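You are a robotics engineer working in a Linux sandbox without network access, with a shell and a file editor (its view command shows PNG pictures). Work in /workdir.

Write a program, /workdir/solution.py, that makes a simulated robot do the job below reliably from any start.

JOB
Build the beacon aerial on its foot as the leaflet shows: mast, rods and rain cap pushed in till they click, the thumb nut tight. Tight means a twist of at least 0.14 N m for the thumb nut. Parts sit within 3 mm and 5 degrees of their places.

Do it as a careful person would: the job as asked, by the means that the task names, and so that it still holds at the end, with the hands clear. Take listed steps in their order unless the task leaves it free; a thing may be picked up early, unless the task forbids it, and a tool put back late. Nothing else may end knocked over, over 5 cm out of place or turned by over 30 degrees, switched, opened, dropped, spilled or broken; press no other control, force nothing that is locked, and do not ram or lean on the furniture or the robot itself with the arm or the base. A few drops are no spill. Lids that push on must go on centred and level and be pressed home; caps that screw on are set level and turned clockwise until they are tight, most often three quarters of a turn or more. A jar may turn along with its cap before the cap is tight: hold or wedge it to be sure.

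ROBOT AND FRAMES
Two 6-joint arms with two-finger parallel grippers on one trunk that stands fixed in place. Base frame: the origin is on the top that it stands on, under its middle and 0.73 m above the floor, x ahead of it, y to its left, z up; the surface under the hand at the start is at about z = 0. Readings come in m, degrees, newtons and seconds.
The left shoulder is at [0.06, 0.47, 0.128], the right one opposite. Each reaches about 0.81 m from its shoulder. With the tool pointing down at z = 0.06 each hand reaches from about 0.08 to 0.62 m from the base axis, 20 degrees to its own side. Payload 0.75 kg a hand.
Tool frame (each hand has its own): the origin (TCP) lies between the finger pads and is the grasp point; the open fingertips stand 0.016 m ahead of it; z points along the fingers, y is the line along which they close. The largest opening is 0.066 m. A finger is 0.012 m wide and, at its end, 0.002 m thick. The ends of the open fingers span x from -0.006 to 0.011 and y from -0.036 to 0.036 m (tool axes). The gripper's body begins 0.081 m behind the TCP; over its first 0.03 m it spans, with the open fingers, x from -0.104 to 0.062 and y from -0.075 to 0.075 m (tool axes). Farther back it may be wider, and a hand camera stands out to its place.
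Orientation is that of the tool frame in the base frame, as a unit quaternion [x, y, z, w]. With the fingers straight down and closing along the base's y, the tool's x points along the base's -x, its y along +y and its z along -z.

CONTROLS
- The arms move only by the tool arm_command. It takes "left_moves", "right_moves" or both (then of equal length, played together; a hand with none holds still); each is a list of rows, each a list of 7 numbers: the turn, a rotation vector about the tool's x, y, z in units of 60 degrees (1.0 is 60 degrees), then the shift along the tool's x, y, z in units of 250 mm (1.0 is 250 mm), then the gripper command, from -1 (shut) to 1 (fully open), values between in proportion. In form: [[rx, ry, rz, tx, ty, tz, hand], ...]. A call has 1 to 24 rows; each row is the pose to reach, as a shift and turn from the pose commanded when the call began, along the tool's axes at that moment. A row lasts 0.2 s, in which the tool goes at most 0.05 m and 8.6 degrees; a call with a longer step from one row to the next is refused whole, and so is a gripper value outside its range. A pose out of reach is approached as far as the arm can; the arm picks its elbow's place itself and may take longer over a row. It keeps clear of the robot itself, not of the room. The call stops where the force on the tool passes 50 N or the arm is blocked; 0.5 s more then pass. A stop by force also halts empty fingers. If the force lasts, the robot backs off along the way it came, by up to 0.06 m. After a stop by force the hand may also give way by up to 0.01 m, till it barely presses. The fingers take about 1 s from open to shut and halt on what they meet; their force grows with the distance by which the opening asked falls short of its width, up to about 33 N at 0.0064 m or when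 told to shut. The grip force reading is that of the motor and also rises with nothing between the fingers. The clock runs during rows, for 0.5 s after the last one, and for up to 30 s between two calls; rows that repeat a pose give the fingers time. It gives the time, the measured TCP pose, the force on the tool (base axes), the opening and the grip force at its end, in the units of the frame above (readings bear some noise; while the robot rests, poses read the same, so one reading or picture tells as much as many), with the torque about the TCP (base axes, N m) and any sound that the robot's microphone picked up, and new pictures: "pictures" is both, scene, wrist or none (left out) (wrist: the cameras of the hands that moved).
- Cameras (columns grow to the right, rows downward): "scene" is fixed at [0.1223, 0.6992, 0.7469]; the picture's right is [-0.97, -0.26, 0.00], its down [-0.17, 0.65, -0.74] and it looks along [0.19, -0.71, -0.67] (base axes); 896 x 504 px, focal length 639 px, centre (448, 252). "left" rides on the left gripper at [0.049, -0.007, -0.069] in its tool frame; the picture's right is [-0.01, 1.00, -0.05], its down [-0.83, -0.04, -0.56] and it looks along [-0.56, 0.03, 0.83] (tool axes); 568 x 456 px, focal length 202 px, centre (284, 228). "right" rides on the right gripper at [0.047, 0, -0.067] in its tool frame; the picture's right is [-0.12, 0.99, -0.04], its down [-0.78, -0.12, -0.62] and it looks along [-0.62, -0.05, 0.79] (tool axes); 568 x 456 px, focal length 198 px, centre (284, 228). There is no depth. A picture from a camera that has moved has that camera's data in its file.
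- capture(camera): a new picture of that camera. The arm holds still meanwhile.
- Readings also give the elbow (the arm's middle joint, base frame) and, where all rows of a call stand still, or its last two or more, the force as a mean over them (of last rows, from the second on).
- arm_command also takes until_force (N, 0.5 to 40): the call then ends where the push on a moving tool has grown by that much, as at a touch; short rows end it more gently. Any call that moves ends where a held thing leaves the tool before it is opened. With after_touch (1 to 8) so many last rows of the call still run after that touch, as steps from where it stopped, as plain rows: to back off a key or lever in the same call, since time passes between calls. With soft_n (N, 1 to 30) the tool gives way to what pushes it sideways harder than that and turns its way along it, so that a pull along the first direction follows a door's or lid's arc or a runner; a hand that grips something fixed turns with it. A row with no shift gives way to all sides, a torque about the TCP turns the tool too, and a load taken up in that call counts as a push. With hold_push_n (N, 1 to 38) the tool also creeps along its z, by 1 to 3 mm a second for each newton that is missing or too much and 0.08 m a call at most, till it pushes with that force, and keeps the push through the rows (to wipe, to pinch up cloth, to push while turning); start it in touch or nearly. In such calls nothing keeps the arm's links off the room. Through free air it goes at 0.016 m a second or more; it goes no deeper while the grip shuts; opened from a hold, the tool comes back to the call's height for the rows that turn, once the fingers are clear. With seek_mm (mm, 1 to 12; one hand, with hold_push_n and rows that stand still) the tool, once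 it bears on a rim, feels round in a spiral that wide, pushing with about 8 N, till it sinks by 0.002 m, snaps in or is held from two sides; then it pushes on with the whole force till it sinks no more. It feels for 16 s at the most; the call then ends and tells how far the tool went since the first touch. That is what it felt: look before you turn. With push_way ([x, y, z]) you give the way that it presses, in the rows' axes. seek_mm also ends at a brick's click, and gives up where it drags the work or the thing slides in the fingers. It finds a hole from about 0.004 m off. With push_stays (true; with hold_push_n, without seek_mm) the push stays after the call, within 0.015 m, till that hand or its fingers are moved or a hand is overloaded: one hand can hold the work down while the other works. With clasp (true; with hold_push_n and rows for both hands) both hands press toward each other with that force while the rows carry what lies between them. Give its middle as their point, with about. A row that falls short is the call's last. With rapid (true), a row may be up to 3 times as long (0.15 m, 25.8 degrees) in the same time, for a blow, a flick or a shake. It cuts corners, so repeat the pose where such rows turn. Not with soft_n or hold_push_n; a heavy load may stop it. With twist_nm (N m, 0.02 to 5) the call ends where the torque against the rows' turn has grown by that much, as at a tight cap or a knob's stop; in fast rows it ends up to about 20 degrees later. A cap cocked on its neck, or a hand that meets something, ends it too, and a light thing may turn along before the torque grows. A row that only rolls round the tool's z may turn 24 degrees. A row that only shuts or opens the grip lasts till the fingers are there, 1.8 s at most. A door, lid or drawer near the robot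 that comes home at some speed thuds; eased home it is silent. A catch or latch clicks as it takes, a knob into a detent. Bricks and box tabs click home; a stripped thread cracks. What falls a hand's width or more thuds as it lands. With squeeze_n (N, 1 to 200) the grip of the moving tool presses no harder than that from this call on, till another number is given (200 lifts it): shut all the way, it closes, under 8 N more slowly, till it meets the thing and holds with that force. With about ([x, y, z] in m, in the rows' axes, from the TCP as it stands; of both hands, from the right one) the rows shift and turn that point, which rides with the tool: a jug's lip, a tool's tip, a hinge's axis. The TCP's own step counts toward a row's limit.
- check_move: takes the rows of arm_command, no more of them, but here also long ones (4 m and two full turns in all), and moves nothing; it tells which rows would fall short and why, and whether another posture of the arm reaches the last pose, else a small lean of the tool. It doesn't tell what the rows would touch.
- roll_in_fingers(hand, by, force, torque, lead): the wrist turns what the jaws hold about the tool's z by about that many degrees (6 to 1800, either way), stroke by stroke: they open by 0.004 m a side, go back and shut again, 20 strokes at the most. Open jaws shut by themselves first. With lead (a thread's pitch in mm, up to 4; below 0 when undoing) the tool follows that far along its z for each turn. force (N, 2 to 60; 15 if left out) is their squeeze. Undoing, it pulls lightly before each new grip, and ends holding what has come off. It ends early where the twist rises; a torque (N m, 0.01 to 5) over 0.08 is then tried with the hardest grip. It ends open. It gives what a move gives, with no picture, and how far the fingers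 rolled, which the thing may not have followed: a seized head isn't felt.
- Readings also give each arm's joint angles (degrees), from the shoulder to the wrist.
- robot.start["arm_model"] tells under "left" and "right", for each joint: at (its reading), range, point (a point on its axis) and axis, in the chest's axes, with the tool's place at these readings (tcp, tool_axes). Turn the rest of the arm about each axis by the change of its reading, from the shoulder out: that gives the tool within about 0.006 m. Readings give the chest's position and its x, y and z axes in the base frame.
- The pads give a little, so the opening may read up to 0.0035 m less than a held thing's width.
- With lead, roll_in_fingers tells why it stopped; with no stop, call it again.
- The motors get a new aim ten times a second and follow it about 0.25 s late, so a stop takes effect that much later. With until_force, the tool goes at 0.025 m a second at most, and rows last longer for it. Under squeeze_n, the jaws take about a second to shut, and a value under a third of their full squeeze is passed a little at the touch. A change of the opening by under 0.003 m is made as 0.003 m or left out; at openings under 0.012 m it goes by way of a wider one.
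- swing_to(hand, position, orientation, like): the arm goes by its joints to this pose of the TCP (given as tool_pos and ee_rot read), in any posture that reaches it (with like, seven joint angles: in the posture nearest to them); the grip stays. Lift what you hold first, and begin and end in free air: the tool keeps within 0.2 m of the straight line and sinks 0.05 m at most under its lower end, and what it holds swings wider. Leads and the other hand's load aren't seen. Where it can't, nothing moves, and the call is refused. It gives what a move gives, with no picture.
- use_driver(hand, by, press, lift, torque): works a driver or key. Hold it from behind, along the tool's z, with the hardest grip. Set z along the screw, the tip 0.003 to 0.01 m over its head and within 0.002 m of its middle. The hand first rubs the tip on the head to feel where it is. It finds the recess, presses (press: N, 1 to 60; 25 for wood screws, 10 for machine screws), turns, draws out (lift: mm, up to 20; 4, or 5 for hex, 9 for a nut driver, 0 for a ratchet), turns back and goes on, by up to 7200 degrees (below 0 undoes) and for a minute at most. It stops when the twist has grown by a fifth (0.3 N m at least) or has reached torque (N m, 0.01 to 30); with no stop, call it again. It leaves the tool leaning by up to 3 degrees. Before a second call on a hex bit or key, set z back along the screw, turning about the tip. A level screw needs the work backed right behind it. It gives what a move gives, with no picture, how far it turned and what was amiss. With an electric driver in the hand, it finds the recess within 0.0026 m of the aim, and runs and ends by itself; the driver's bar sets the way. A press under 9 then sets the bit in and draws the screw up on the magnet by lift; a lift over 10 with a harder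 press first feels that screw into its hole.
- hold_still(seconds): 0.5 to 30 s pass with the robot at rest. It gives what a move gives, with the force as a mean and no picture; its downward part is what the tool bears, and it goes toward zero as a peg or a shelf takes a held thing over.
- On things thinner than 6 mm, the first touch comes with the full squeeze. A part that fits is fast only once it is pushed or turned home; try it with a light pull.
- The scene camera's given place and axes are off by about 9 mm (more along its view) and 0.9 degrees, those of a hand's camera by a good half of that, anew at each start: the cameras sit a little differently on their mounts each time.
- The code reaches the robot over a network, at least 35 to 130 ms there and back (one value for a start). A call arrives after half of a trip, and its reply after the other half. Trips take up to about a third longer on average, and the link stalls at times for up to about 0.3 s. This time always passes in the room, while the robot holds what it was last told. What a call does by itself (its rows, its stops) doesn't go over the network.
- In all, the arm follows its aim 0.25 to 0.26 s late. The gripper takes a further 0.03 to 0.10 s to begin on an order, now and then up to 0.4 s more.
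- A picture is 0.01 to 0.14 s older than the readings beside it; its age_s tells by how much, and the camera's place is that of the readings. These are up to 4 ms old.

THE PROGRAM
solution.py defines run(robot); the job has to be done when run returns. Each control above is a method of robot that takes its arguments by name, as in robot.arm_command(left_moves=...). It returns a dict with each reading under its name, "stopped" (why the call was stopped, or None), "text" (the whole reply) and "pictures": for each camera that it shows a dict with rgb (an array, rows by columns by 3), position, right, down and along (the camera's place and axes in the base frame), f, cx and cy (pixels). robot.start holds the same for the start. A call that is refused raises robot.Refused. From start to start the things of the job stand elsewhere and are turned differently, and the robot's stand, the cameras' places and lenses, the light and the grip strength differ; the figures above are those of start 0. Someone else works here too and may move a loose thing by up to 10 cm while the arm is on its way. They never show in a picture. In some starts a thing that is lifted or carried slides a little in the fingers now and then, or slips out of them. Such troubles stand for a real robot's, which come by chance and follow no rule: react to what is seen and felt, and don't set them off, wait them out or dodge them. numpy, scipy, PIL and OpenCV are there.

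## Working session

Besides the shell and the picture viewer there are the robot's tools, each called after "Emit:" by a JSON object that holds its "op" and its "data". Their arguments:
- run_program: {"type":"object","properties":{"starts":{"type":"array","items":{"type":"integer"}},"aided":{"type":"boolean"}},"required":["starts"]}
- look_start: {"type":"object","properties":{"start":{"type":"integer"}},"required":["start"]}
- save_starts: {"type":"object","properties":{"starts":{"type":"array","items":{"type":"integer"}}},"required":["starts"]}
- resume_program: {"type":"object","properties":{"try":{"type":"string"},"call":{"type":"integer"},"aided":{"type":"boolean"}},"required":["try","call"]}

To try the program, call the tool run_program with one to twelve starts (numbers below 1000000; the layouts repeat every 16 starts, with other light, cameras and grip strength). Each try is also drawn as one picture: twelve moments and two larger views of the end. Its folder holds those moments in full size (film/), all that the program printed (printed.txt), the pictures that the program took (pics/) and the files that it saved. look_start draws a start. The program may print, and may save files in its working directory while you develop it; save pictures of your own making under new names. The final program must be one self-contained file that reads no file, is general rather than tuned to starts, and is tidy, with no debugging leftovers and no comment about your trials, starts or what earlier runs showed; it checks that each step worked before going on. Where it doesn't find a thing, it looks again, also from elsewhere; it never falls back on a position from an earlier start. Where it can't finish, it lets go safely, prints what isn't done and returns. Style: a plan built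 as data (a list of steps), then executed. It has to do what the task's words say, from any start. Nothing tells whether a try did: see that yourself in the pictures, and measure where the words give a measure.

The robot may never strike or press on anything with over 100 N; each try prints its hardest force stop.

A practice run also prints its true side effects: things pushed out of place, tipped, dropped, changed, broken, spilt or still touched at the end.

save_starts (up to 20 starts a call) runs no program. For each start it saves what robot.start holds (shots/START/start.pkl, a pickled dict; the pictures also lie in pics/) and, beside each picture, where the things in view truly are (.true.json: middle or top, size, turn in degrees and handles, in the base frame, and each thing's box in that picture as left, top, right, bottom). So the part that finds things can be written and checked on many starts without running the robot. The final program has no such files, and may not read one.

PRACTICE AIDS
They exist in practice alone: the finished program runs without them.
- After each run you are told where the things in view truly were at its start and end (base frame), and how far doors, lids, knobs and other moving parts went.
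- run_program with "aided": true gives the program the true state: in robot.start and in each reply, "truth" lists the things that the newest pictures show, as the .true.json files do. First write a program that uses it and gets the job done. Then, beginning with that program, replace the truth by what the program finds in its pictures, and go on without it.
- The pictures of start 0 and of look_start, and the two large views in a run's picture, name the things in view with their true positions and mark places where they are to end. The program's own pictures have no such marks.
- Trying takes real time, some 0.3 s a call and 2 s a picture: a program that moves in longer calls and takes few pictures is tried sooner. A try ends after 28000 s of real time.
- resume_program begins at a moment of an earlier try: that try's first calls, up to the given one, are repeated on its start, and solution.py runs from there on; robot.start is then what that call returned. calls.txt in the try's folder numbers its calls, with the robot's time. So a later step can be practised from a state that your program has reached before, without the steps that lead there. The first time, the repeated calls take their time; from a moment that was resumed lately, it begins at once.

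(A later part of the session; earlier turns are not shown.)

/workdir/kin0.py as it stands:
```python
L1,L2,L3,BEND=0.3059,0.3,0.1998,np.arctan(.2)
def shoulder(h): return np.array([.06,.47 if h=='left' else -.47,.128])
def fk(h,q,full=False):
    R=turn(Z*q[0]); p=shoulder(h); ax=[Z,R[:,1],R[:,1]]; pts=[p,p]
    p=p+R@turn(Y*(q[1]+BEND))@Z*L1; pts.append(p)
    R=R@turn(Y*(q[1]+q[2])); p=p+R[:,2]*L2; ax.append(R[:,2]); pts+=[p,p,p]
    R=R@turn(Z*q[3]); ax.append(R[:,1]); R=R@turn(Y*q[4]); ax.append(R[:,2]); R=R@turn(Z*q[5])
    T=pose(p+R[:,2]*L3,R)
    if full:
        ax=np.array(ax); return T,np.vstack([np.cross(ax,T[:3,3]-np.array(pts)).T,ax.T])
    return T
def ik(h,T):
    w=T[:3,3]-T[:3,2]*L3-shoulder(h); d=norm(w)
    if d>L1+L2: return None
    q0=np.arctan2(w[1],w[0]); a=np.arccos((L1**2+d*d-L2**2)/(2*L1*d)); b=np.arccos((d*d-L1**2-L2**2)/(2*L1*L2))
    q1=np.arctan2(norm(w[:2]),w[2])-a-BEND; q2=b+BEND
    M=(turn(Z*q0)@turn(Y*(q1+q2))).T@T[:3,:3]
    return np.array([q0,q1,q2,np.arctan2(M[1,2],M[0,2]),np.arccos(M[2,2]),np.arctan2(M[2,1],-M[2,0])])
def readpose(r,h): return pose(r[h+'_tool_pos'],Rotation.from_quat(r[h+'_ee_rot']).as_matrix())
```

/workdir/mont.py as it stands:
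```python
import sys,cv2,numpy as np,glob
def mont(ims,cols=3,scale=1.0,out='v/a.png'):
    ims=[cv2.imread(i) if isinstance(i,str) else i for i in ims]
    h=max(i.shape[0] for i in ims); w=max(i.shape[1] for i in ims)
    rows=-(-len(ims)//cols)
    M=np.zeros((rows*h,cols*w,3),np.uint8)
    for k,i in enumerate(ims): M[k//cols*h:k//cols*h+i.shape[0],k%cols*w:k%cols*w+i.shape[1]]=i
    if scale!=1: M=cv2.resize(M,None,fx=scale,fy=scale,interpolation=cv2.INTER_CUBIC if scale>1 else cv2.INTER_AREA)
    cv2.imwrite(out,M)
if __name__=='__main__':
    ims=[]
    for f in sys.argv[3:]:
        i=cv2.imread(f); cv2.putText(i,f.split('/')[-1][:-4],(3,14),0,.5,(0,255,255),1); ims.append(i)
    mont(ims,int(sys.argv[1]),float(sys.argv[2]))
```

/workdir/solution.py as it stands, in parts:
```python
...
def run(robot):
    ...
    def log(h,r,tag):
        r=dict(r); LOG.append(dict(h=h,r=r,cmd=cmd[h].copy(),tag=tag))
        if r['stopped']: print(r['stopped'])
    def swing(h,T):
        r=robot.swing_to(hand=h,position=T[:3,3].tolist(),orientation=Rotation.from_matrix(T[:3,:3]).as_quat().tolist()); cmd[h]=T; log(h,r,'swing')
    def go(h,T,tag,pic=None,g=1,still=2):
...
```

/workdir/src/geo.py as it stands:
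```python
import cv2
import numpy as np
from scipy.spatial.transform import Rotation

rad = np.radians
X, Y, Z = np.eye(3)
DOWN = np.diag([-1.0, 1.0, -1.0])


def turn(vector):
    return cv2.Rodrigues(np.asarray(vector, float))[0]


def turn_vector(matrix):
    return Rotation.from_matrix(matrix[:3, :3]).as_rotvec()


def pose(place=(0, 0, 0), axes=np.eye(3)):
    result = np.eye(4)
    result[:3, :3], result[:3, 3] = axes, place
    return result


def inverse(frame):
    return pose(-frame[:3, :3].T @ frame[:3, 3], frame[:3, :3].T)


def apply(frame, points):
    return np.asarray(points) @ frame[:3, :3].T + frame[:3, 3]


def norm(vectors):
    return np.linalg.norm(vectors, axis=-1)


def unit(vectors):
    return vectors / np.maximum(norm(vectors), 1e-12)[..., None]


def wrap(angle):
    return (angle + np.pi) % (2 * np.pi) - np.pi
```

View /workdir/v/a.png

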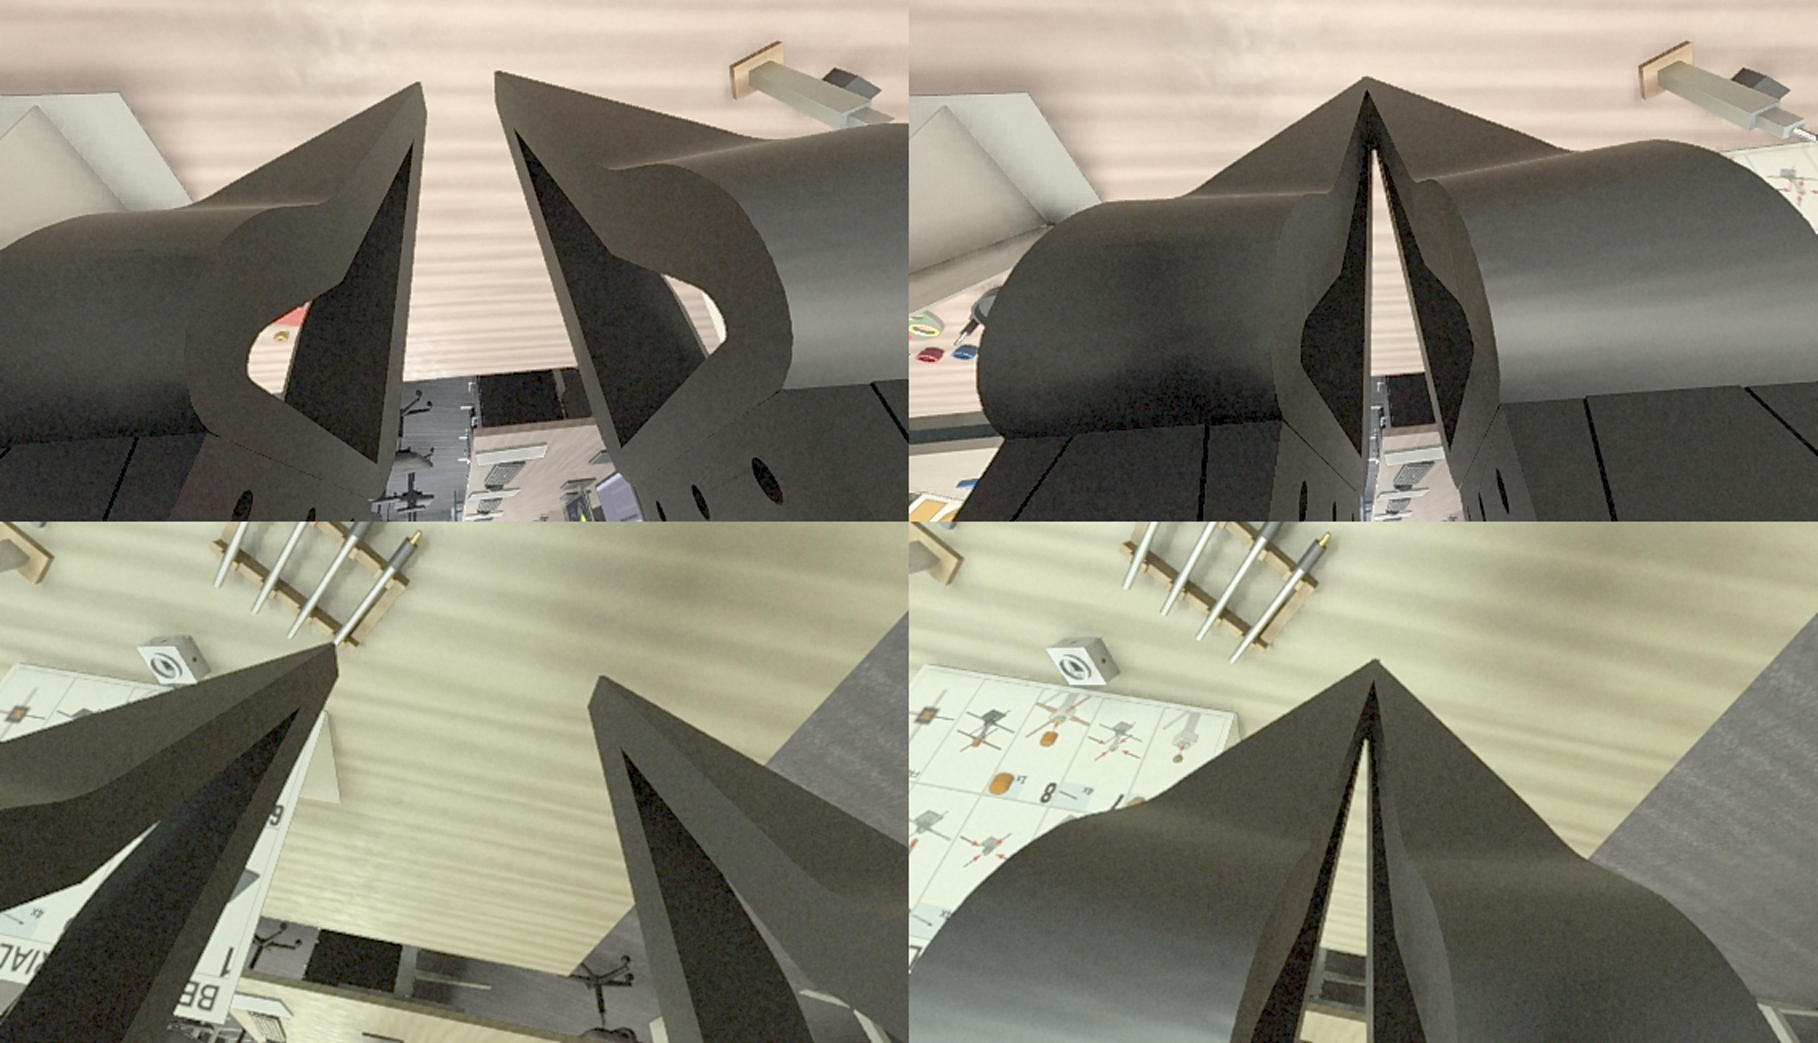

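```bash
cd /workdir
cat > src/shape.py <<'E'


class Shape:
    """Square and round solids stacked along z, with flat marks on them, given in mm."""

    def __init__(self, solids, marks=(), scale=1.0):
        k = scale / 1000
        self.solids = [(kind, half * k, low * k, high * k) for kind, half, low, high in solids]
        self.marks = [(kind, half * k, np.multiply(place, k), np.array(normal, float))
                      for kind, half, place, normal in marks]

    def edges(self, eye, step):
        """Points on the outlines as seen from eye, with their directions."""
        pieces = [loop(*mark, step) for mark in self.marks]
        for kind, half, low, high in self.solids:
            pieces += [loop(kind, half, Z * z, Z, step) for z in (low, high)]
            if kind == "square":
                angles, radius = rad([45, 135, 225, 315]), half * np.sqrt(2)
            else:
                spread = np.arccos(half / max(norm(eye[:2]), half))
                angles, radius = np.arctan2(eye[1], eye[0]) + np.array([-spread, spread]), half
            for angle in angles:
                corner = radius * np.array([np.cos(angle), np.sin(angle), 0])
                pieces.append(line(corner + Z * low, corner + Z * high, step))
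        return [np.vstack(column) for column in zip(*pieces)]

    def hides(self, eye, points):
        """Which points lie behind or inside the solids."""
        rays = points - eye
        rays = np.where(np.abs(rays) < 1e-9, 1e-9, rays)
        hidden = np.zeros(len(points), bool)
        for kind, half, low, high in self.solids:
            half, low, high = half - 1e-4, low + 1e-4, high - 1e-4
            a, b = ([-half, -half, low] - eye) / rays, ([half, half, high] - eye) / rays
            enter, leave = np.minimum(a, b).max(1), np.maximum(a, b).min(1)
            if kind == "round":
                square = (rays[:, :2] ** 2).sum(1)
                middle = -(rays[:, :2] @ eye[:2]) / square
                spread = np.sqrt(np.maximum(middle ** 2 - (eye[:2] @ eye[:2] - half ** 2) / square, 0))
                enter, leave = np.maximum(enter, middle - spread), np.minimum(leave, middle + spread)
            hidden |= (enter < leave) & (enter < 1) & (leave > 0)
        return hidden


def line(start, end, step):
    count = max(2, int(norm(end - start) / step))
    return start + np.outer((np.arange(count) + 0.5) / count, end - start), np.tile(unit(end - start), (count, 1))


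def loop(kind, half, place, normal, step):
    u = X if abs(normal[0]) < 0.5 else Y
    v = np.cross(normal, u)
    if kind == "square":
        corners = [place + half * (a * u + b * v) for a, b in ((1, 1), (-1, 1), (-1, -1), (1, -1))]
        sides = [line(corners[i - 1], corners[i], step) for i in range(4)]
        return [np.vstack(column) for column in zip(*sides)]
    angles = np.linspace(0, 2 * np.pi, max(10, int(2 * np.pi * half / step)), endpoint=False)
    cos, sin = np.cos(angles)[:, None], np.sin(angles)[:, None]
    return place + half * (cos * u + sin * v), cos * v - sin * u


class Picture:
    """One picture with its lens. Points are given in the camera's frame."""

    def __init__(self, data):
        self.rgb = cv2.GaussianBlur(np.asarray(data["rgb"], np.float32), (0, 0), 0.6)
        self.focal, self.centre = data["f"], np.array([data["cx"], data["cy"]]) - 0.5
        self.size = np.array(self.rgb.shape[1::-1])
        axes = Rotation.from_matrix(np.column_stack([data["right"], data["down"], data["along"]]))
        self.stated = pose(data["position"], axes.as_matrix())
        self.free = np.ones(self.rgb.shape[:2], np.uint8)

    def pixels(self, points):
        return self.centre + self.focal * points[..., :2] / np.maximum(points[..., 2:], 1e-3)

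    def rays(self, pixels):
        flat = (np.asarray(pixels) - self.centre) / self.focal
        return np.concatenate([flat, np.ones_like(flat[..., :1])], -1)

    def normals(self, points, directions):
        along = unit(self.pixels(points + 1e-4 * directions) - self.pixels(points))
        return along[:, ::-1] * [1, -1]

    def shows(self, pixels):
        inside = ((pixels > 3) & (pixels < self.size - 4)).all(-1)
        spot = np.clip(np.rint(pixels), 0, self.size - 1).astype(int)
        return inside & (self.free[spot[..., 1], spot[..., 0]] > 0)

    def colours(self, pixels):
        grid = np.asarray(pixels, np.float32)
        found = cv2.remap(self.rgb, grid.reshape(len(grid), -1, 2), None, cv2.INTER_LINEAR,
                          borderMode=cv2.BORDER_REPLICATE)
        return found.reshape(grid.shape[:-1] + (3,))

    def crossings(self, pixels, normals, reach):
        """Offsets and strengths of the colour steps along each normal."""
        offsets = np.arange(-reach - 1, reach + 1.25, 0.5)
        grid = pixels[:, None] + offsets[:, None] * normals[:, None]
        aside = (normals[:, ::-1] * [1, -1])[:, None]
        profile = sum(self.colours(grid + k * aside) for k in (-1.2, -0.4, 0.4, 1.2)) / 4
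        slope = norm(profile[:, 2:] - profile[:, :-2]) / np.sqrt(3)
        slope *= np.sqrt(140 / (40 + profile[:, 1:-1].mean(2)))
        before, here, after = slope[:, :-2], slope[:, 1:-1], slope[:, 2:]
        nearby = cv2.dilate(here, np.ones((1, 11), np.uint8))
        peak = (here >= before) & (here > after) & (here > 0.35 * nearby)
        shift = 0.25 * (after - before) / np.maximum(2 * here - before - after, 1e-6)
        return offsets[2:-2] + np.where(peak, shift, 0), np.where(peak, here, 0)
E
cat > dev.py <<'E'
import os
os.environ['OMP_NUM_THREADS']='1'
exec(open('src/geo.py').read()+open('src/shape.py').read()+open('kin0.py').read())
import pickle,sys,json,glob
from mont import mont
from scipy.optimize import least_squares
np.set_printoptions(precision=2,suppress=True,linewidth=200)
def match(pic,px,nr,reach,sig):
    off,st=pic.crossings(px,nr,reach)
    w=np.where(st>1.5,st/(st+6),0); sc=w*np.exp(-.5*(off/sig)**2); k=sc.argmax(1); i=np.arange(len(k))
    return off[i,k],w[i,k]
def dp(d): return pose(d[:3],turn(d[3:6]))
def draw(pic,sets,zoom=2,gamma=.7,crop=None):
    im=cv2.resize((255*(np.clip(pic.rgb[:,:,::-1],0,255)/255)**gamma).astype(np.uint8),None,fx=zoom,fy=zoom,interpolation=cv2.INTER_CUBIC)
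    for px,col in sets:
        for p in px:
            if abs(p).max()<3000: cv2.circle(im,tuple(np.rint((p+.5)*zoom-.5).astype(int).tolist()),1 if zoom>1.6 else 0,col,-1)
    if crop is not None:
        x,y,w,h=[int(c*zoom) for c in crop]; x=max(x,0);y=max(y,0); im=im[y:y+h,x:x+w]
    return im
E
cat > an3.py <<'E'
exec(open('dev.py').read())
cams=[]
for d in glob.glob('shots/*'):
    s=pickle.load(open(d+'/start.pkl','rb'))
    for h in('left','right'):
        p=Picture(s['pictures'][h]); cams.append(dict(M=inverse(readpose(s,h))@p.stated,pics=[(p,s[h+'_width'])],n=d+h))
for run in ['003_start0','003_start2']:
    L=pickle.load(open(f'runs/{run}/log.pkl','rb'))['log']
    for h in('left','right'):
        F=[l for l in L if l['tag']=='fing' and l['h']==h][:4]
        ps=[(Picture(l['r']['pictures'][h]),l['r'][h+'_width']) for l in F]
        cams.insert(0,dict(M=inverse(readpose(F[0]['r'],h))@ps[0][0].stated,pics=ps,n=run+h))
A=np.array([np.r_[c['M'][:3,3]*1e3,np.degrees(turn_vector(inverse(cams[4]['M'])@c['M'])),c['pics'][0][0].focal,np.degrees(np.arccos(c['M'][2,2]))] for c in cams]); print(A.mean(0),A.std(0),A.min(0),A.max(0),sep='\n')
# triangulate hand-picked corners, start0 right (widths .0202 left/right fingers)
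c=[c for c in cams if c['n']=='003_start0right'][0]; p,w=c['pics'][2]
def tri(c,p,w,a,b):
    out=[]
    r=[c['M'][:3,:3]@p.rays(np.array(x)) for x in(a,b)]; r=[x/np.hypot(x[0],x[2]) for x in r]
    t=w/(r[1][1]-r[0][1]); return (c['M'][:3,3]+t*(r[0]+r[1])/2)*1e3
f=lambda x,y:(x/1.6,y/1.6+130)
for a,b in [((421,83),(496,72)),((427,112),(496,104)),((393,460),(606,435))]: print(tri(c,p,w,f(*a),f(*b)))
c=[c for c in cams if c['n']=='003_start2left'][0]; p,w=c['pics'][0]
for a,b in [((336,646),(599,678)),((338,679),(588,707)),((190,1000),(675,1040))]: print(tri(c,p,w,f(a[0],a[1]-522),f(b[0],b[1]-522)))
pickle.dump(cams,open('cams.pkl','wb'))
E
python3 an3.py
```

```text
[ 50.13  -1.01 -66.72  -0.25  -0.55   5.21 211.75  34.8 ]
[ 3.    4.74  1.74  2.95  2.98  4.66 13.85  2.94]
[ 44.43  -9.39 -69.81  -5.41  -6.43  -3.9  188.6   30.18]
[ 56.1    7.91 -63.39   4.31   4.9   13.21 234.4   39.91]
[10.53 -0.72 12.49]
[ 0.26 -0.93 14.2 ]
[  6.04  -0.95 -60.4 ]
[7.09 3.63 8.94]
[-2.13  3.57  8.27]
[-11.91   4.2  -52.83]
```

```bash
cd /workdir
cat > an4.py <<'E'
exec(open('dev.py').read())
from scipy.sparse import lil_matrix
cams=pickle.load(open('cams.pkl','rb'))
# P: tipx+, tipx-, tipz, tip d(inner), inner line(d at tip, x,d at z=-45), outer (d tip; x,d at z=-15)
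P=np.array([5,-5,16,0, 0,-12,2, 2,11,15.])
def edges(P,w):
    out=[]
    for s in(1,-1):
        f=lambda x,d,z:np.array([x,s*(w*500+d),z])/1e3
        for a,b,n in((f(P[0]-1,P[3],P[2]),f(P[1]+1,P[3],P[2]),8),(f(P[1],P[4],P[2]),f(P[5],P[6],-45),30),(f(P[0],P[7],P[2]),f(P[8],P[9],-15),25)):
            t=(np.arange(n)+.7)/n; out.append((a+np.outer(t,b-a),np.tile(unit(b-a),(n,1))))
    return [np.vstack(c) for c in zip(*out)]
def proj(c,d,P,p,w):
    pts,dirs=edges(P,w); M=c['M'].copy(); M[:3,3]+=d[:3]/1e3; M[:3,:3]=turn(rad(d[3:]))@M[:3,:3]; I=inverse(M)
    pc=apply(I,pts); return p.pixels(pc),p.normals(pc,dirs@I[:3,:3].T)
D=np.zeros((len(cams),6))
# coarse search on dark/bright contrast
for i,c in enumerate(cams):
    p,w=c['pics'][0]; best=-1
    for d in np.mgrid[-8:9:2,-8:9:2,-8:9:2].reshape(3,-1).T:
        px,nr=proj(c,np.r_[d,0,0,0.],P,p,w); s=np.abs(np.clip(p.colours((px+4*nr)[:,None]).mean(-1),50,90)-np.clip(p.colours((px-4*nr)[:,None]).mean(-1),50,90)).mean()-.01*d@d
        if s>best: best=s; D[i,:3]=d
for it,(reach,sig) in enumerate([(14,12),(10,8),(6,4),(4,3),(3,2),(3,2)]):
    obs=[]
    for i,c in enumerate(cams):
        for p,w in c['pics']:
            if w<.01: continue
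            px,nr=proj(c,D[i],P,p,w); o,wt=match(p,px,nr,reach,sig); obs.append((i,p,w,px+o[:,None]*nr,nr,(wt>.5)*p.shows(px)))
    def res(x):
        P=x[:10];D=x[10:].reshape(-1,6)
        return np.concatenate([((proj(cams[i],D[i],P,p,w)[0]-t)*nr).sum(1)*wt for i,p,w,t,nr,wt in obs]+[(D/[3,3,3,.3,.3,.3]).ravel()*.5])
    x=np.r_[P,D.ravel()]; S=lil_matrix((len(res(x)),len(x))); k=0
    for i,*o in obs: n=len(o[-1]); S[k:k+n,:10]=1; S[k:k+n,10+6*i:16+6*i]=1; k+=n
    for j in range(D.size): S[k+j,10+j]=1
    r=least_squares(res,x,jac_sparsity=S,loss='soft_l1',f_scale=1,max_nfev=25,x_scale='jac'); P=r.x[:10];D=r.x[10:].reshape(-1,6)
    print(P,np.median(np.abs(r.fun)),D.mean(0),D.std(0))
print(D[:6]); R=r.fun[:k].reshape(-1,126); print(np.median(R,0)); print(np.median(abs(R),1))
pickle.dump((P,D),open('fing.pkl','wb'))
ims=[draw(cams[i]['pics'][j][0],[(proj(cams[i],D[i],P,*cams[i]['pics'][j])[0],(0,255,0))],1,.6) for i,j in[(0,1),(1,2),(5,0),(9,0),(14,0),(21,0)]]
mont(ims,3)
E
time python3 an4.py
```

```text
[  7.65  -1.97  12.11  -0.07   0.04 -20.88   5.3    1.98  13.    14.3 ] 0.14822647083906493 [-1.66  0.46 -3.07 -0.17  0.11 -0.1 ] [3.59 3.16 5.12 0.53 0.74 0.52]
[  9.02  -0.86  15.32   0.05   0.1  -22.66   6.11   1.56  15.01  15.14] 0.07851223657496473 [-0.23  0.8  -0.13  0.01  0.   -0.01] [3.54 2.77 5.05 0.32 0.27 0.38]
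[  9.2   -0.63  15.52   0.06   0.1  -22.73   6.17   1.57  15.28  15.12] 0.07391425135233838 [-0.01  0.84  0.04  0.04 -0.    0.  ] [3.54 2.74 5.06 0.33 0.24 0.36]
[  9.21  -0.62  15.44   0.06   0.09 -22.69   6.16   1.55  15.27  15.08] 0.0721044413553597 [-0.01  0.84 -0.05  0.04 -0.    0.  ] [3.54 2.73 5.07 0.32 0.24 0.35]
[  9.2   -0.62  15.44   0.06   0.09 -22.69   6.16   1.57  15.28  15.05] 0.07200112123996302 [-0.01  0.84 -0.06  0.04 -0.    0.  ] [3.54 2.73 5.08 0.32 0.24 0.35]
[  9.2   -0.62  15.44   0.06   0.09 -22.68   6.16   1.57  15.28  15.04] 0.07180074358913743 [-0.01  0.85 -0.07  0.04 -0.    0.01] [3.54 2.72 5.09 0.33 0.25 0.35]
[[-1.02  2.08  2.11  0.09 -0.28 -0.06]
 [ 1.25 -3.08  6.39  0.15  0.09  0.05]
 [-1.78  2.22  1.49  0.54  0.38  0.3 ]
 [-4.6   2.94 -5.15 -0.59  0.43  0.41]
 [ 3.44  0.34  2.98  0.15  0.22 -0.63]
 [ 4.8  -0.29 -5.33  0.06 -0.15  0.53]]
[-0.04 -0.   -0.01 -0.01  0.   -0.    0.01  0.04  0.03  0.02  0.02 -0.02 -0.   -0.02 -0.02 -0.02 -0.03 -0.01 -0.04 -0.03 -0.02 -0.01 -0.06 -0.04 -0.04 -0.06 -0.04 -0.04 -0.05 -0.04 -0.04 -0.04 -0.01
  0.    0.01 -0.02  0.    0.   -0.    0.   -0.02 -0.02 -0.02 -0.01 -0.    0.01 -0.01  0.    0.   -0.01 -0.01 -0.    0.02  0.02  0.    0.02  0.01  0.02 -0.01  0.01  0.02 -0.02  0.    0.01  0.04  0.03
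  0.01  0.02  0.   -0.02 -0.   -0.01 -0.   -0.01 -0.   -0.01 -0.01  0.   -0.    0.01 -0.    0.01  0.01  0.    0.02  0.01  0.    0.02  0.03  0.05  0.01  0.04  0.03  0.03  0.04  0.04  0.    0.01  0.
  0.    0.   -0.02 -0.01 -0.    0.   -0.01 -0.01 -0.   -0.01 -0.   -0.02 -0.03  0.01 -0.02 -0.01 -0.   -0.01  0.    0.    0.01  0.01  0.    0.    0.    0.02  0.01]
[0.07 0.09 0.18 0.05 0.08 0.17 0.08 0.1  0.35 0.08 0.18 0.08 0.06 0.07 0.05 0.05 0.1  0.09 0.08 0.05 0.05 0.1  0.07 0.05 0.04 0.05 0.06 0.05 0.06 0.09 0.05 0.06 0.07 0.06 0.06 0.06 0.09 0.05 0.06
 0.08 0.08 0.04 0.06 0.05 0.08 0.06 0.07 0.05 0.07 0.05 0.05 0.05 0.07 0.08 0.21 0.08]
real	0m20.126s
user	0m19.935s
sys	0m0.139s
```

View /workdir/v/a.png

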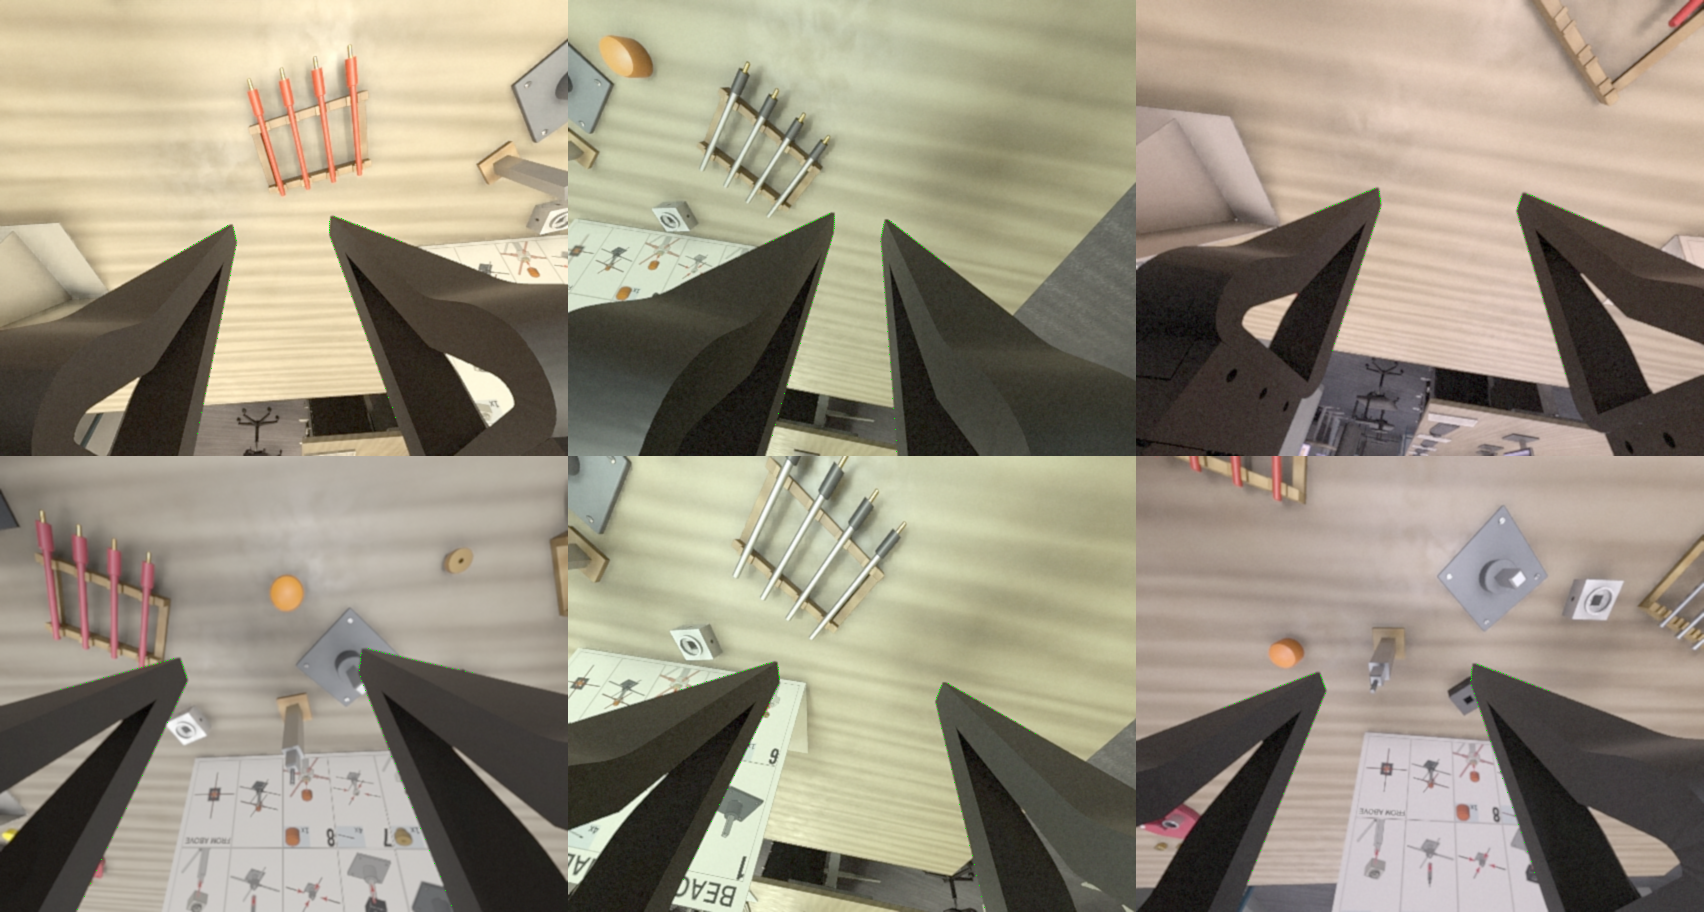

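```bash
cd /workdir
cat > an5.py <<'E'
exec(open('dev.py').read())
cams=pickle.load(open('cams.pkl','rb')); P,D=pickle.load(open('fing.pkl','rb'))
items=[]
for c,d in list(zip(cams,D))[:14]:
    M=c['M'].copy(); M[:3,3]+=d[:3]/1e3+[0,0,.0005]; M[:3,:3]=turn(rad(d[3:]))@M[:3,:3]
    for p,w in c['pics']: items.append((p,w,inverse(M),(p.rgb.mean(2)<60)[::2,::2]))
A=np.array([(9.2,0,16),(-.6,0,16),(9.2,1.6,16),(15.3,15.1,-14.5),(-22.7,6.2,-44.5),(-30,8,-65)])
def mask(H,p,w,I):
    m=np.zeros((228,284),np.uint8)
    for s in(1,-1):
        for S in (A,np.vstack([A[3:],H])):
            pts=np.c_[S[:,0],s*(w*500+S[:,1]),S[:,2]]/1e3
            cv2.fillConvexPoly(m,cv2.convexHull(np.rint(p.pixels(apply(I,pts))/2).astype(np.int32)),1)
    return m>0
def cost(H):
    c=0
    for p,w,I,dark in items:
        m=mask(H,p,w,I); c+=3*(dark&~m)[70:160].sum()+(m&~dark)[70:160].sum()+.3*(dark&~m)[160:].sum()
    return c
H=np.array([(20,25,-20),(25,30,-30),(25,30,-42),(20,20,-55),(10,10,-68.)]); b=cost(H); rng=np.random.default_rng(0); print(b)
for it in range(2500):
    G=H.copy(); G[rng.integers(5)]+=rng.normal(0,2,3); c=cost(G)
    if c<b: H,b=G,c
print(H.round(),b)
ims=[]
for k in(1,3,6,11,14,20):
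    p,w,I,_=items[k]; im=draw(p,[],1,.6); cs,_=cv2.findContours(mask(H,p,w,I).astype(np.uint8),0,1); cv2.drawContours(im,[c*2 for c in cs],-1,(0,255,0),1); ims.append(im)
mont(ims,3,.7)
E
time python3 an5.py
```

```text
151617.69999999998
[[  11.   22.  -24.]
 [  11.   26.  -24.]
 [  24.   12.  -80.]
 [  32.   27.  -57.]
 [ -89. -127. -175.]] 95516.6
real	0m12.133s
user	0m11.965s
sys	0m0.134s
```

View /workdir/v/a.png

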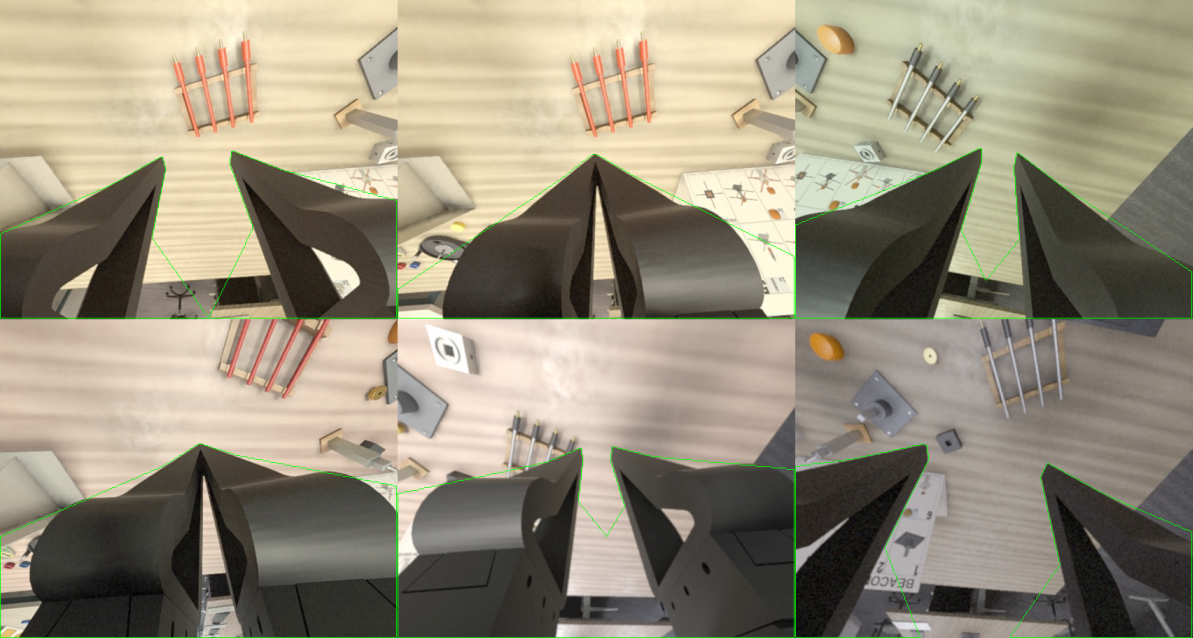

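```bash
cd /workdir; cat > src/fit.py <<'E'


class Fingers:
    """Both fingers at one opening, in the tool frame. Corners are (x, outward, z) in mm."""

    OUTLINES = (((8.2, 0.05, 16), (0.4, 0.05, 16)), ((-1.3, 0.3, 14), (-22.7, 6.16, -44.5)),
                ((9.4, 2.0, 15), (15.3, 15.05, -14.5)))
    HULL = ((9.2, 0, 16), (-0.6, 0, 16), (9.2, 1.6, 16), (23.4, 33, -55), (-30, 8.2, -65), (15, 8.2, -65), (15, 40, -65))

    def __init__(self, width):
        self.width = width

    def corners(self, corners, side):
        return (np.array(corners) / 1000 + Y * self.width / 2) * [1, side, 1]

    def edges(self, eye, step):
        pieces = [line(*self.corners(ends, side), step / 2) for side in (1, -1) for ends in self.OUTLINES]
        return [np.vstack(column) for column in zip(*pieces)]

    def hides(self, eye, points):
        return np.zeros(len(points), bool)

    def cover(self, picture, tool):
        """Marks the pixels that the fingers take up."""
        for side in (1, -1):
            outline = picture.pixels(apply(tool, self.corners(self.HULL, side)))
            cv2.fillConvexPoly(picture.free, cv2.convexHull(np.rint(outline).astype(np.int32)), 0)
        picture.free = cv2.erode(picture.free, np.ones((7, 7), np.uint8))


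def nudge(step):
    return pose(step[:3], turn(step[3:]))


def twist(frame):
    return np.r_[frame[:3, 3], turn_vector(frame)]


def adjoint(frame):
    """Carries a small shift and turn from a frame to the frame it is given in."""
    axes = frame[:3, :3]
    return np.block([[axes, np.cross(frame[:3, 3], axes.T).T], [np.zeros((3, 3)), axes]])


def spread(mm, degrees):
    """Covariance of a pose from its standard deviations."""
    return np.diag(np.r_[np.ones(3) * mm / 1000, np.ones(3) * rad(degrees)] ** 2)


def carried(covariance, frame):
    return adjoint(frame) @ covariance @ adjoint(frame).T


def visible(picture, points, bodies):
    seen = (points[:, 2] > 0.015) & picture.shows(picture.pixels(points))
    for shape, frame in bodies:
        back = inverse(frame)
        seen[seen] = ~shape.hides(back[:3, 3], apply(back, points[seen]))
    return seen


def outline(picture, bodies, blockers=(), spacing=4):
    """The visible edge points of (shape, frame) pairs, with their normals in the picture."""
    points, directions = [], []
    for shape, frame in bodies:
        step = max(norm(frame[:3, 3]), 0.07) * spacing / picture.focal
        at, along = shape.edges(inverse(frame)[:3, 3], step)
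        points.append(apply(frame, at))
        directions.append(along @ frame[:3, :3].T)
    points, directions = np.vstack(points), np.vstack(directions)
    seen = visible(picture, points, [*bodies, *blockers])
    seen &= norm(np.cross(unit(points), directions)) > 0.15
    return points[seen], picture.normals(points[seen], directions[seen])


def pixel_rates(picture, points, frame):
    """How the points' pixels move with a small shift and turn of their frame."""
    rates = np.zeros((len(points), 2, 3))
    rates[:, 0, 0] = rates[:, 1, 1] = 1
    rates[:, :, 2] = -points[:, :2] / points[:, 2:]
    rates = rates @ frame[:3, :3] * (picture.focal / points[:, 2])[:, None, None]
    return np.concatenate([rates, np.cross(apply(inverse(frame), points)[:, None], rates)], 2)


def coarse_step(picture, pixels, normals, rates, prior):
    """Searches the prior's range for the step that lays most edge points on edges."""
    root = np.linalg.cholesky(prior)
    _, gains, modes = np.linalg.svd(rates @ root / np.sqrt(len(rates)), full_matrices=False)
    basis = root @ modes.T
    reach = int(np.clip(4 * gains[0] + 4, 6, 60))
    _, strength = picture.crossings(pixels, normals, reach)
    evidence = (strength ** 2 / (strength ** 2 + 40)).astype(np.float32)
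    shifts, rows = (rates @ basis).astype(np.float32), np.arange(len(pixels))[:, None]
    draws = np.random.default_rng(0)
    tries = 1.3 * draws.standard_normal((6, 2500))
    tries[:, 0] = 0
    width = max(1.5, gains[0] / 3)
    while True:
        size = 2 * int(width) + 1
        field = cv2.GaussianBlur(cv2.dilate(evidence, np.ones((1, size), np.uint8)), (4 * size + 1, 1), 1.2 * width)
        field[:, [0, -1]] = 0
        columns = np.clip(2 * (shifts @ tries.astype(np.float32) + reach) + 0.5, 0, field.shape[1] - 1).astype(int)
        order = np.argsort(0.004 * (tries ** 2).sum(0) - field[rows, columns].mean(0))
        if width < 0.8:
            return basis @ tries[:, order[0]]
        best = tries[:, order[:20]]
        jitter = np.minimum(0.6 * width / gains, 0.5)[:, None] * draws.standard_normal((6, 600))
        tries, width = np.hstack([best, np.tile(best, 30) + jitter]), width * 0.7


@dataclass
class Fit:
    """A pose in the camera's frame, what the picture alone knows of it, and the share of edges found."""

    frame: np.ndarray
    information: np.ndarray
    share: float
    count: int


def fit(picture, bodies, guess, prior, blockers=()):
    """Lays the edges of a rigid group of (shape, frame) pairs on those in the picture."""
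    frame, result = guess, Fit(guess, np.zeros((6, 6)), 0.0, 0)
    pull = np.linalg.inv(prior)
    for width in (None, 1.6, 0.9, 0.6):
        points, normals = outline(picture, [(shape, frame @ at) for shape, at in bodies], blockers, 3 if width else 4)
        if len(points) < 10:
            return result
        pixels = picture.pixels(points)
        rates = np.einsum("ni,nij->nj", normals, pixel_rates(picture, points, frame))
        if width is None:
            frame = frame @ nudge(coarse_step(picture, pixels, normals, rates, prior))
            continue
        offsets, strength = picture.crossings(pixels, normals, 4)
        trust = np.where(strength > 1.5, strength / (strength + 6), 0)
        step, rows, gone = np.zeros(6), np.arange(len(points)), twist(inverse(guess) @ frame)
        for _ in range(5):
            misses = offsets - (rates @ step)[:, None]
            weights = trust / (1 + (misses / width) ** 2) ** 2
            pick = weights.argmax(1)
            weighted = rates.T * weights[rows, pick] / EDGE_NOISE ** 2
            step = np.linalg.solve(weighted @ rates + pull, weighted @ offsets[rows, pick] - pull @ gone)
        frame = frame @ nudge(step)
        found = (np.abs(misses[rows, pick]) < 0.8) & (strength[rows, pick] > 2.5)
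        result = Fit(frame, weighted @ rates, found.mean(), int(found.sum()))
    return result
E
python3 - <<'E'
s=open('/workdir/src/geo.py').read()
s=s.replace("import cv2\n","from dataclasses import dataclass\n\nimport cv2\n").replace("DOWN = np.diag([-1.0, 1.0, -1.0])\n","DOWN = np.diag([-1.0, 1.0, -1.0])\nEDGE_NOISE = 0.7\n")
open('/workdir/src/geo.py','w').write(s)
s=open('/workdir/dev.py').read()
s=s.replace("open('kin0.py')","open('src/fit.py').read()+open('kin0.py')")
open('/workdir/dev.py','w').write(s)
E
cat > an6.py <<'E'
exec(open('dev.py').read())
import time
def footshape(P):
    return Shape([('square',P[0],0,P[1]),('round',P[2],P[1],P[3]),('square',P[4],P[3],P[5]),],[('round',P[7],(a*P[6],b*P[6],P[8]),Z) for a in(1,-1) for b in(1,-1)]+[('square',P[9],(0,0,P[10]),Z)])
P=np.array([55,5,17,36,7.5,80,44,4,6,6,82.])
out=[];ims=[]
for run,xy,z in [('003_start0',(.3,.042),0),('003_start2',(.277,-.015),-.008)]:
    L=pickle.load(open(f'runs/{run}/log.pkl','rb'))['log']
    for h in('left','right'):
        l=[l for l in L if l['tag']=='fing' and l['h']==h][0]; p=Picture(l['r']['pictures'][h]); M=inverse(readpose(l['r'],h))@p.stated
        f=fit(p,[(Fingers(l['r'][h+'_width']),np.eye(4))],inverse(M),carried(spread(4,.33),M)); Mt=inverse(f.frame); print(f.share,(Mt-M)[:3,3]*1e3)
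        F=pose((*xy,z),turn(Z*rad(45)))
        for l in L:
            if l['h']!=h or l['tag'] not in('view','step'): continue
            p=Picture(l['r']['pictures'][h]); Fingers(l['r'][h+'_width']).cover(p,inverse(Mt)); T=p.stated@inverse(M)
            t=time.time(); g=inverse(T@Mt)@F
            f=fit(p,[(footshape(P),np.eye(4))],g,carried(spread(6,2.5),inverse(F)@T)+spread([5,5,2],[.1,.1,6]))
            f=fit(p,[(footshape(P),np.eye(4))],f.frame,spread(2,2))
            out.append(dict(run=run,h=h,p=p,T=T,Mt=Mt,f=f,l=l))
            if l['tag']=='view': print('%.2f'%f.share,end=' '); ims.append(draw(p,[(p.pixels(outline(p,[(footshape(P),f.frame)])[0]),(0,255,0))],2,crop=(*(p.pixels(f.frame[:3,3])-70),140,140)))
        print(time.time()-t)
pickle.dump(out,open('views.pkl','wb')); mont(ims[::4],6)
E
time python3 an6.py
```

```text
0.996875 [-4.46  3.01 -4.59]
0.58 0.72 0.66 0.64 0.54 0.67 0.72 0.55 0.63 0.69 0.68 0.66 0.62 0.69 0.64 0.67 0.53 0.63 0.63 0.61 0.64 0.75 0.62 0.62 0.04064655303955078
0.9970760233918129 [-1.78  2.21  2.  ]
0.66 0.64 0.72 0.63 0.64 0.67 0.64 0.70 0.78 0.58 0.59 0.66 0.67 0.70 0.71 0.76 0.72 0.68 0.58 0.60 0.64 0.68 0.64 0.05251002311706543
0.9892183288409704 [ 1.28 -3.13  6.96]
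0.65 0.69 0.65 0.70 0.58 0.71 0.68 0.65 0.66 0.67 0.61 0.58 0.73 0.70 0.56 0.66 0.63 0.32 0.58 0.70 0.66 0.58 0.67 0.52 0.0465540885925293
0.9763313609467456 [-1.03  2.29  2.61]
0.70 0.69 0.73 0.74 0.26 0.67 0.66 0.65 0.34 0.28 0.67 0.60 0.72 0.68 0.75 0.68 0.69 0.72 0.70 0.70 0.68 0.65 0.65 0.04553341865539551
real	0m9.236s
user	0m7.409s
sys	0m1.878s
```

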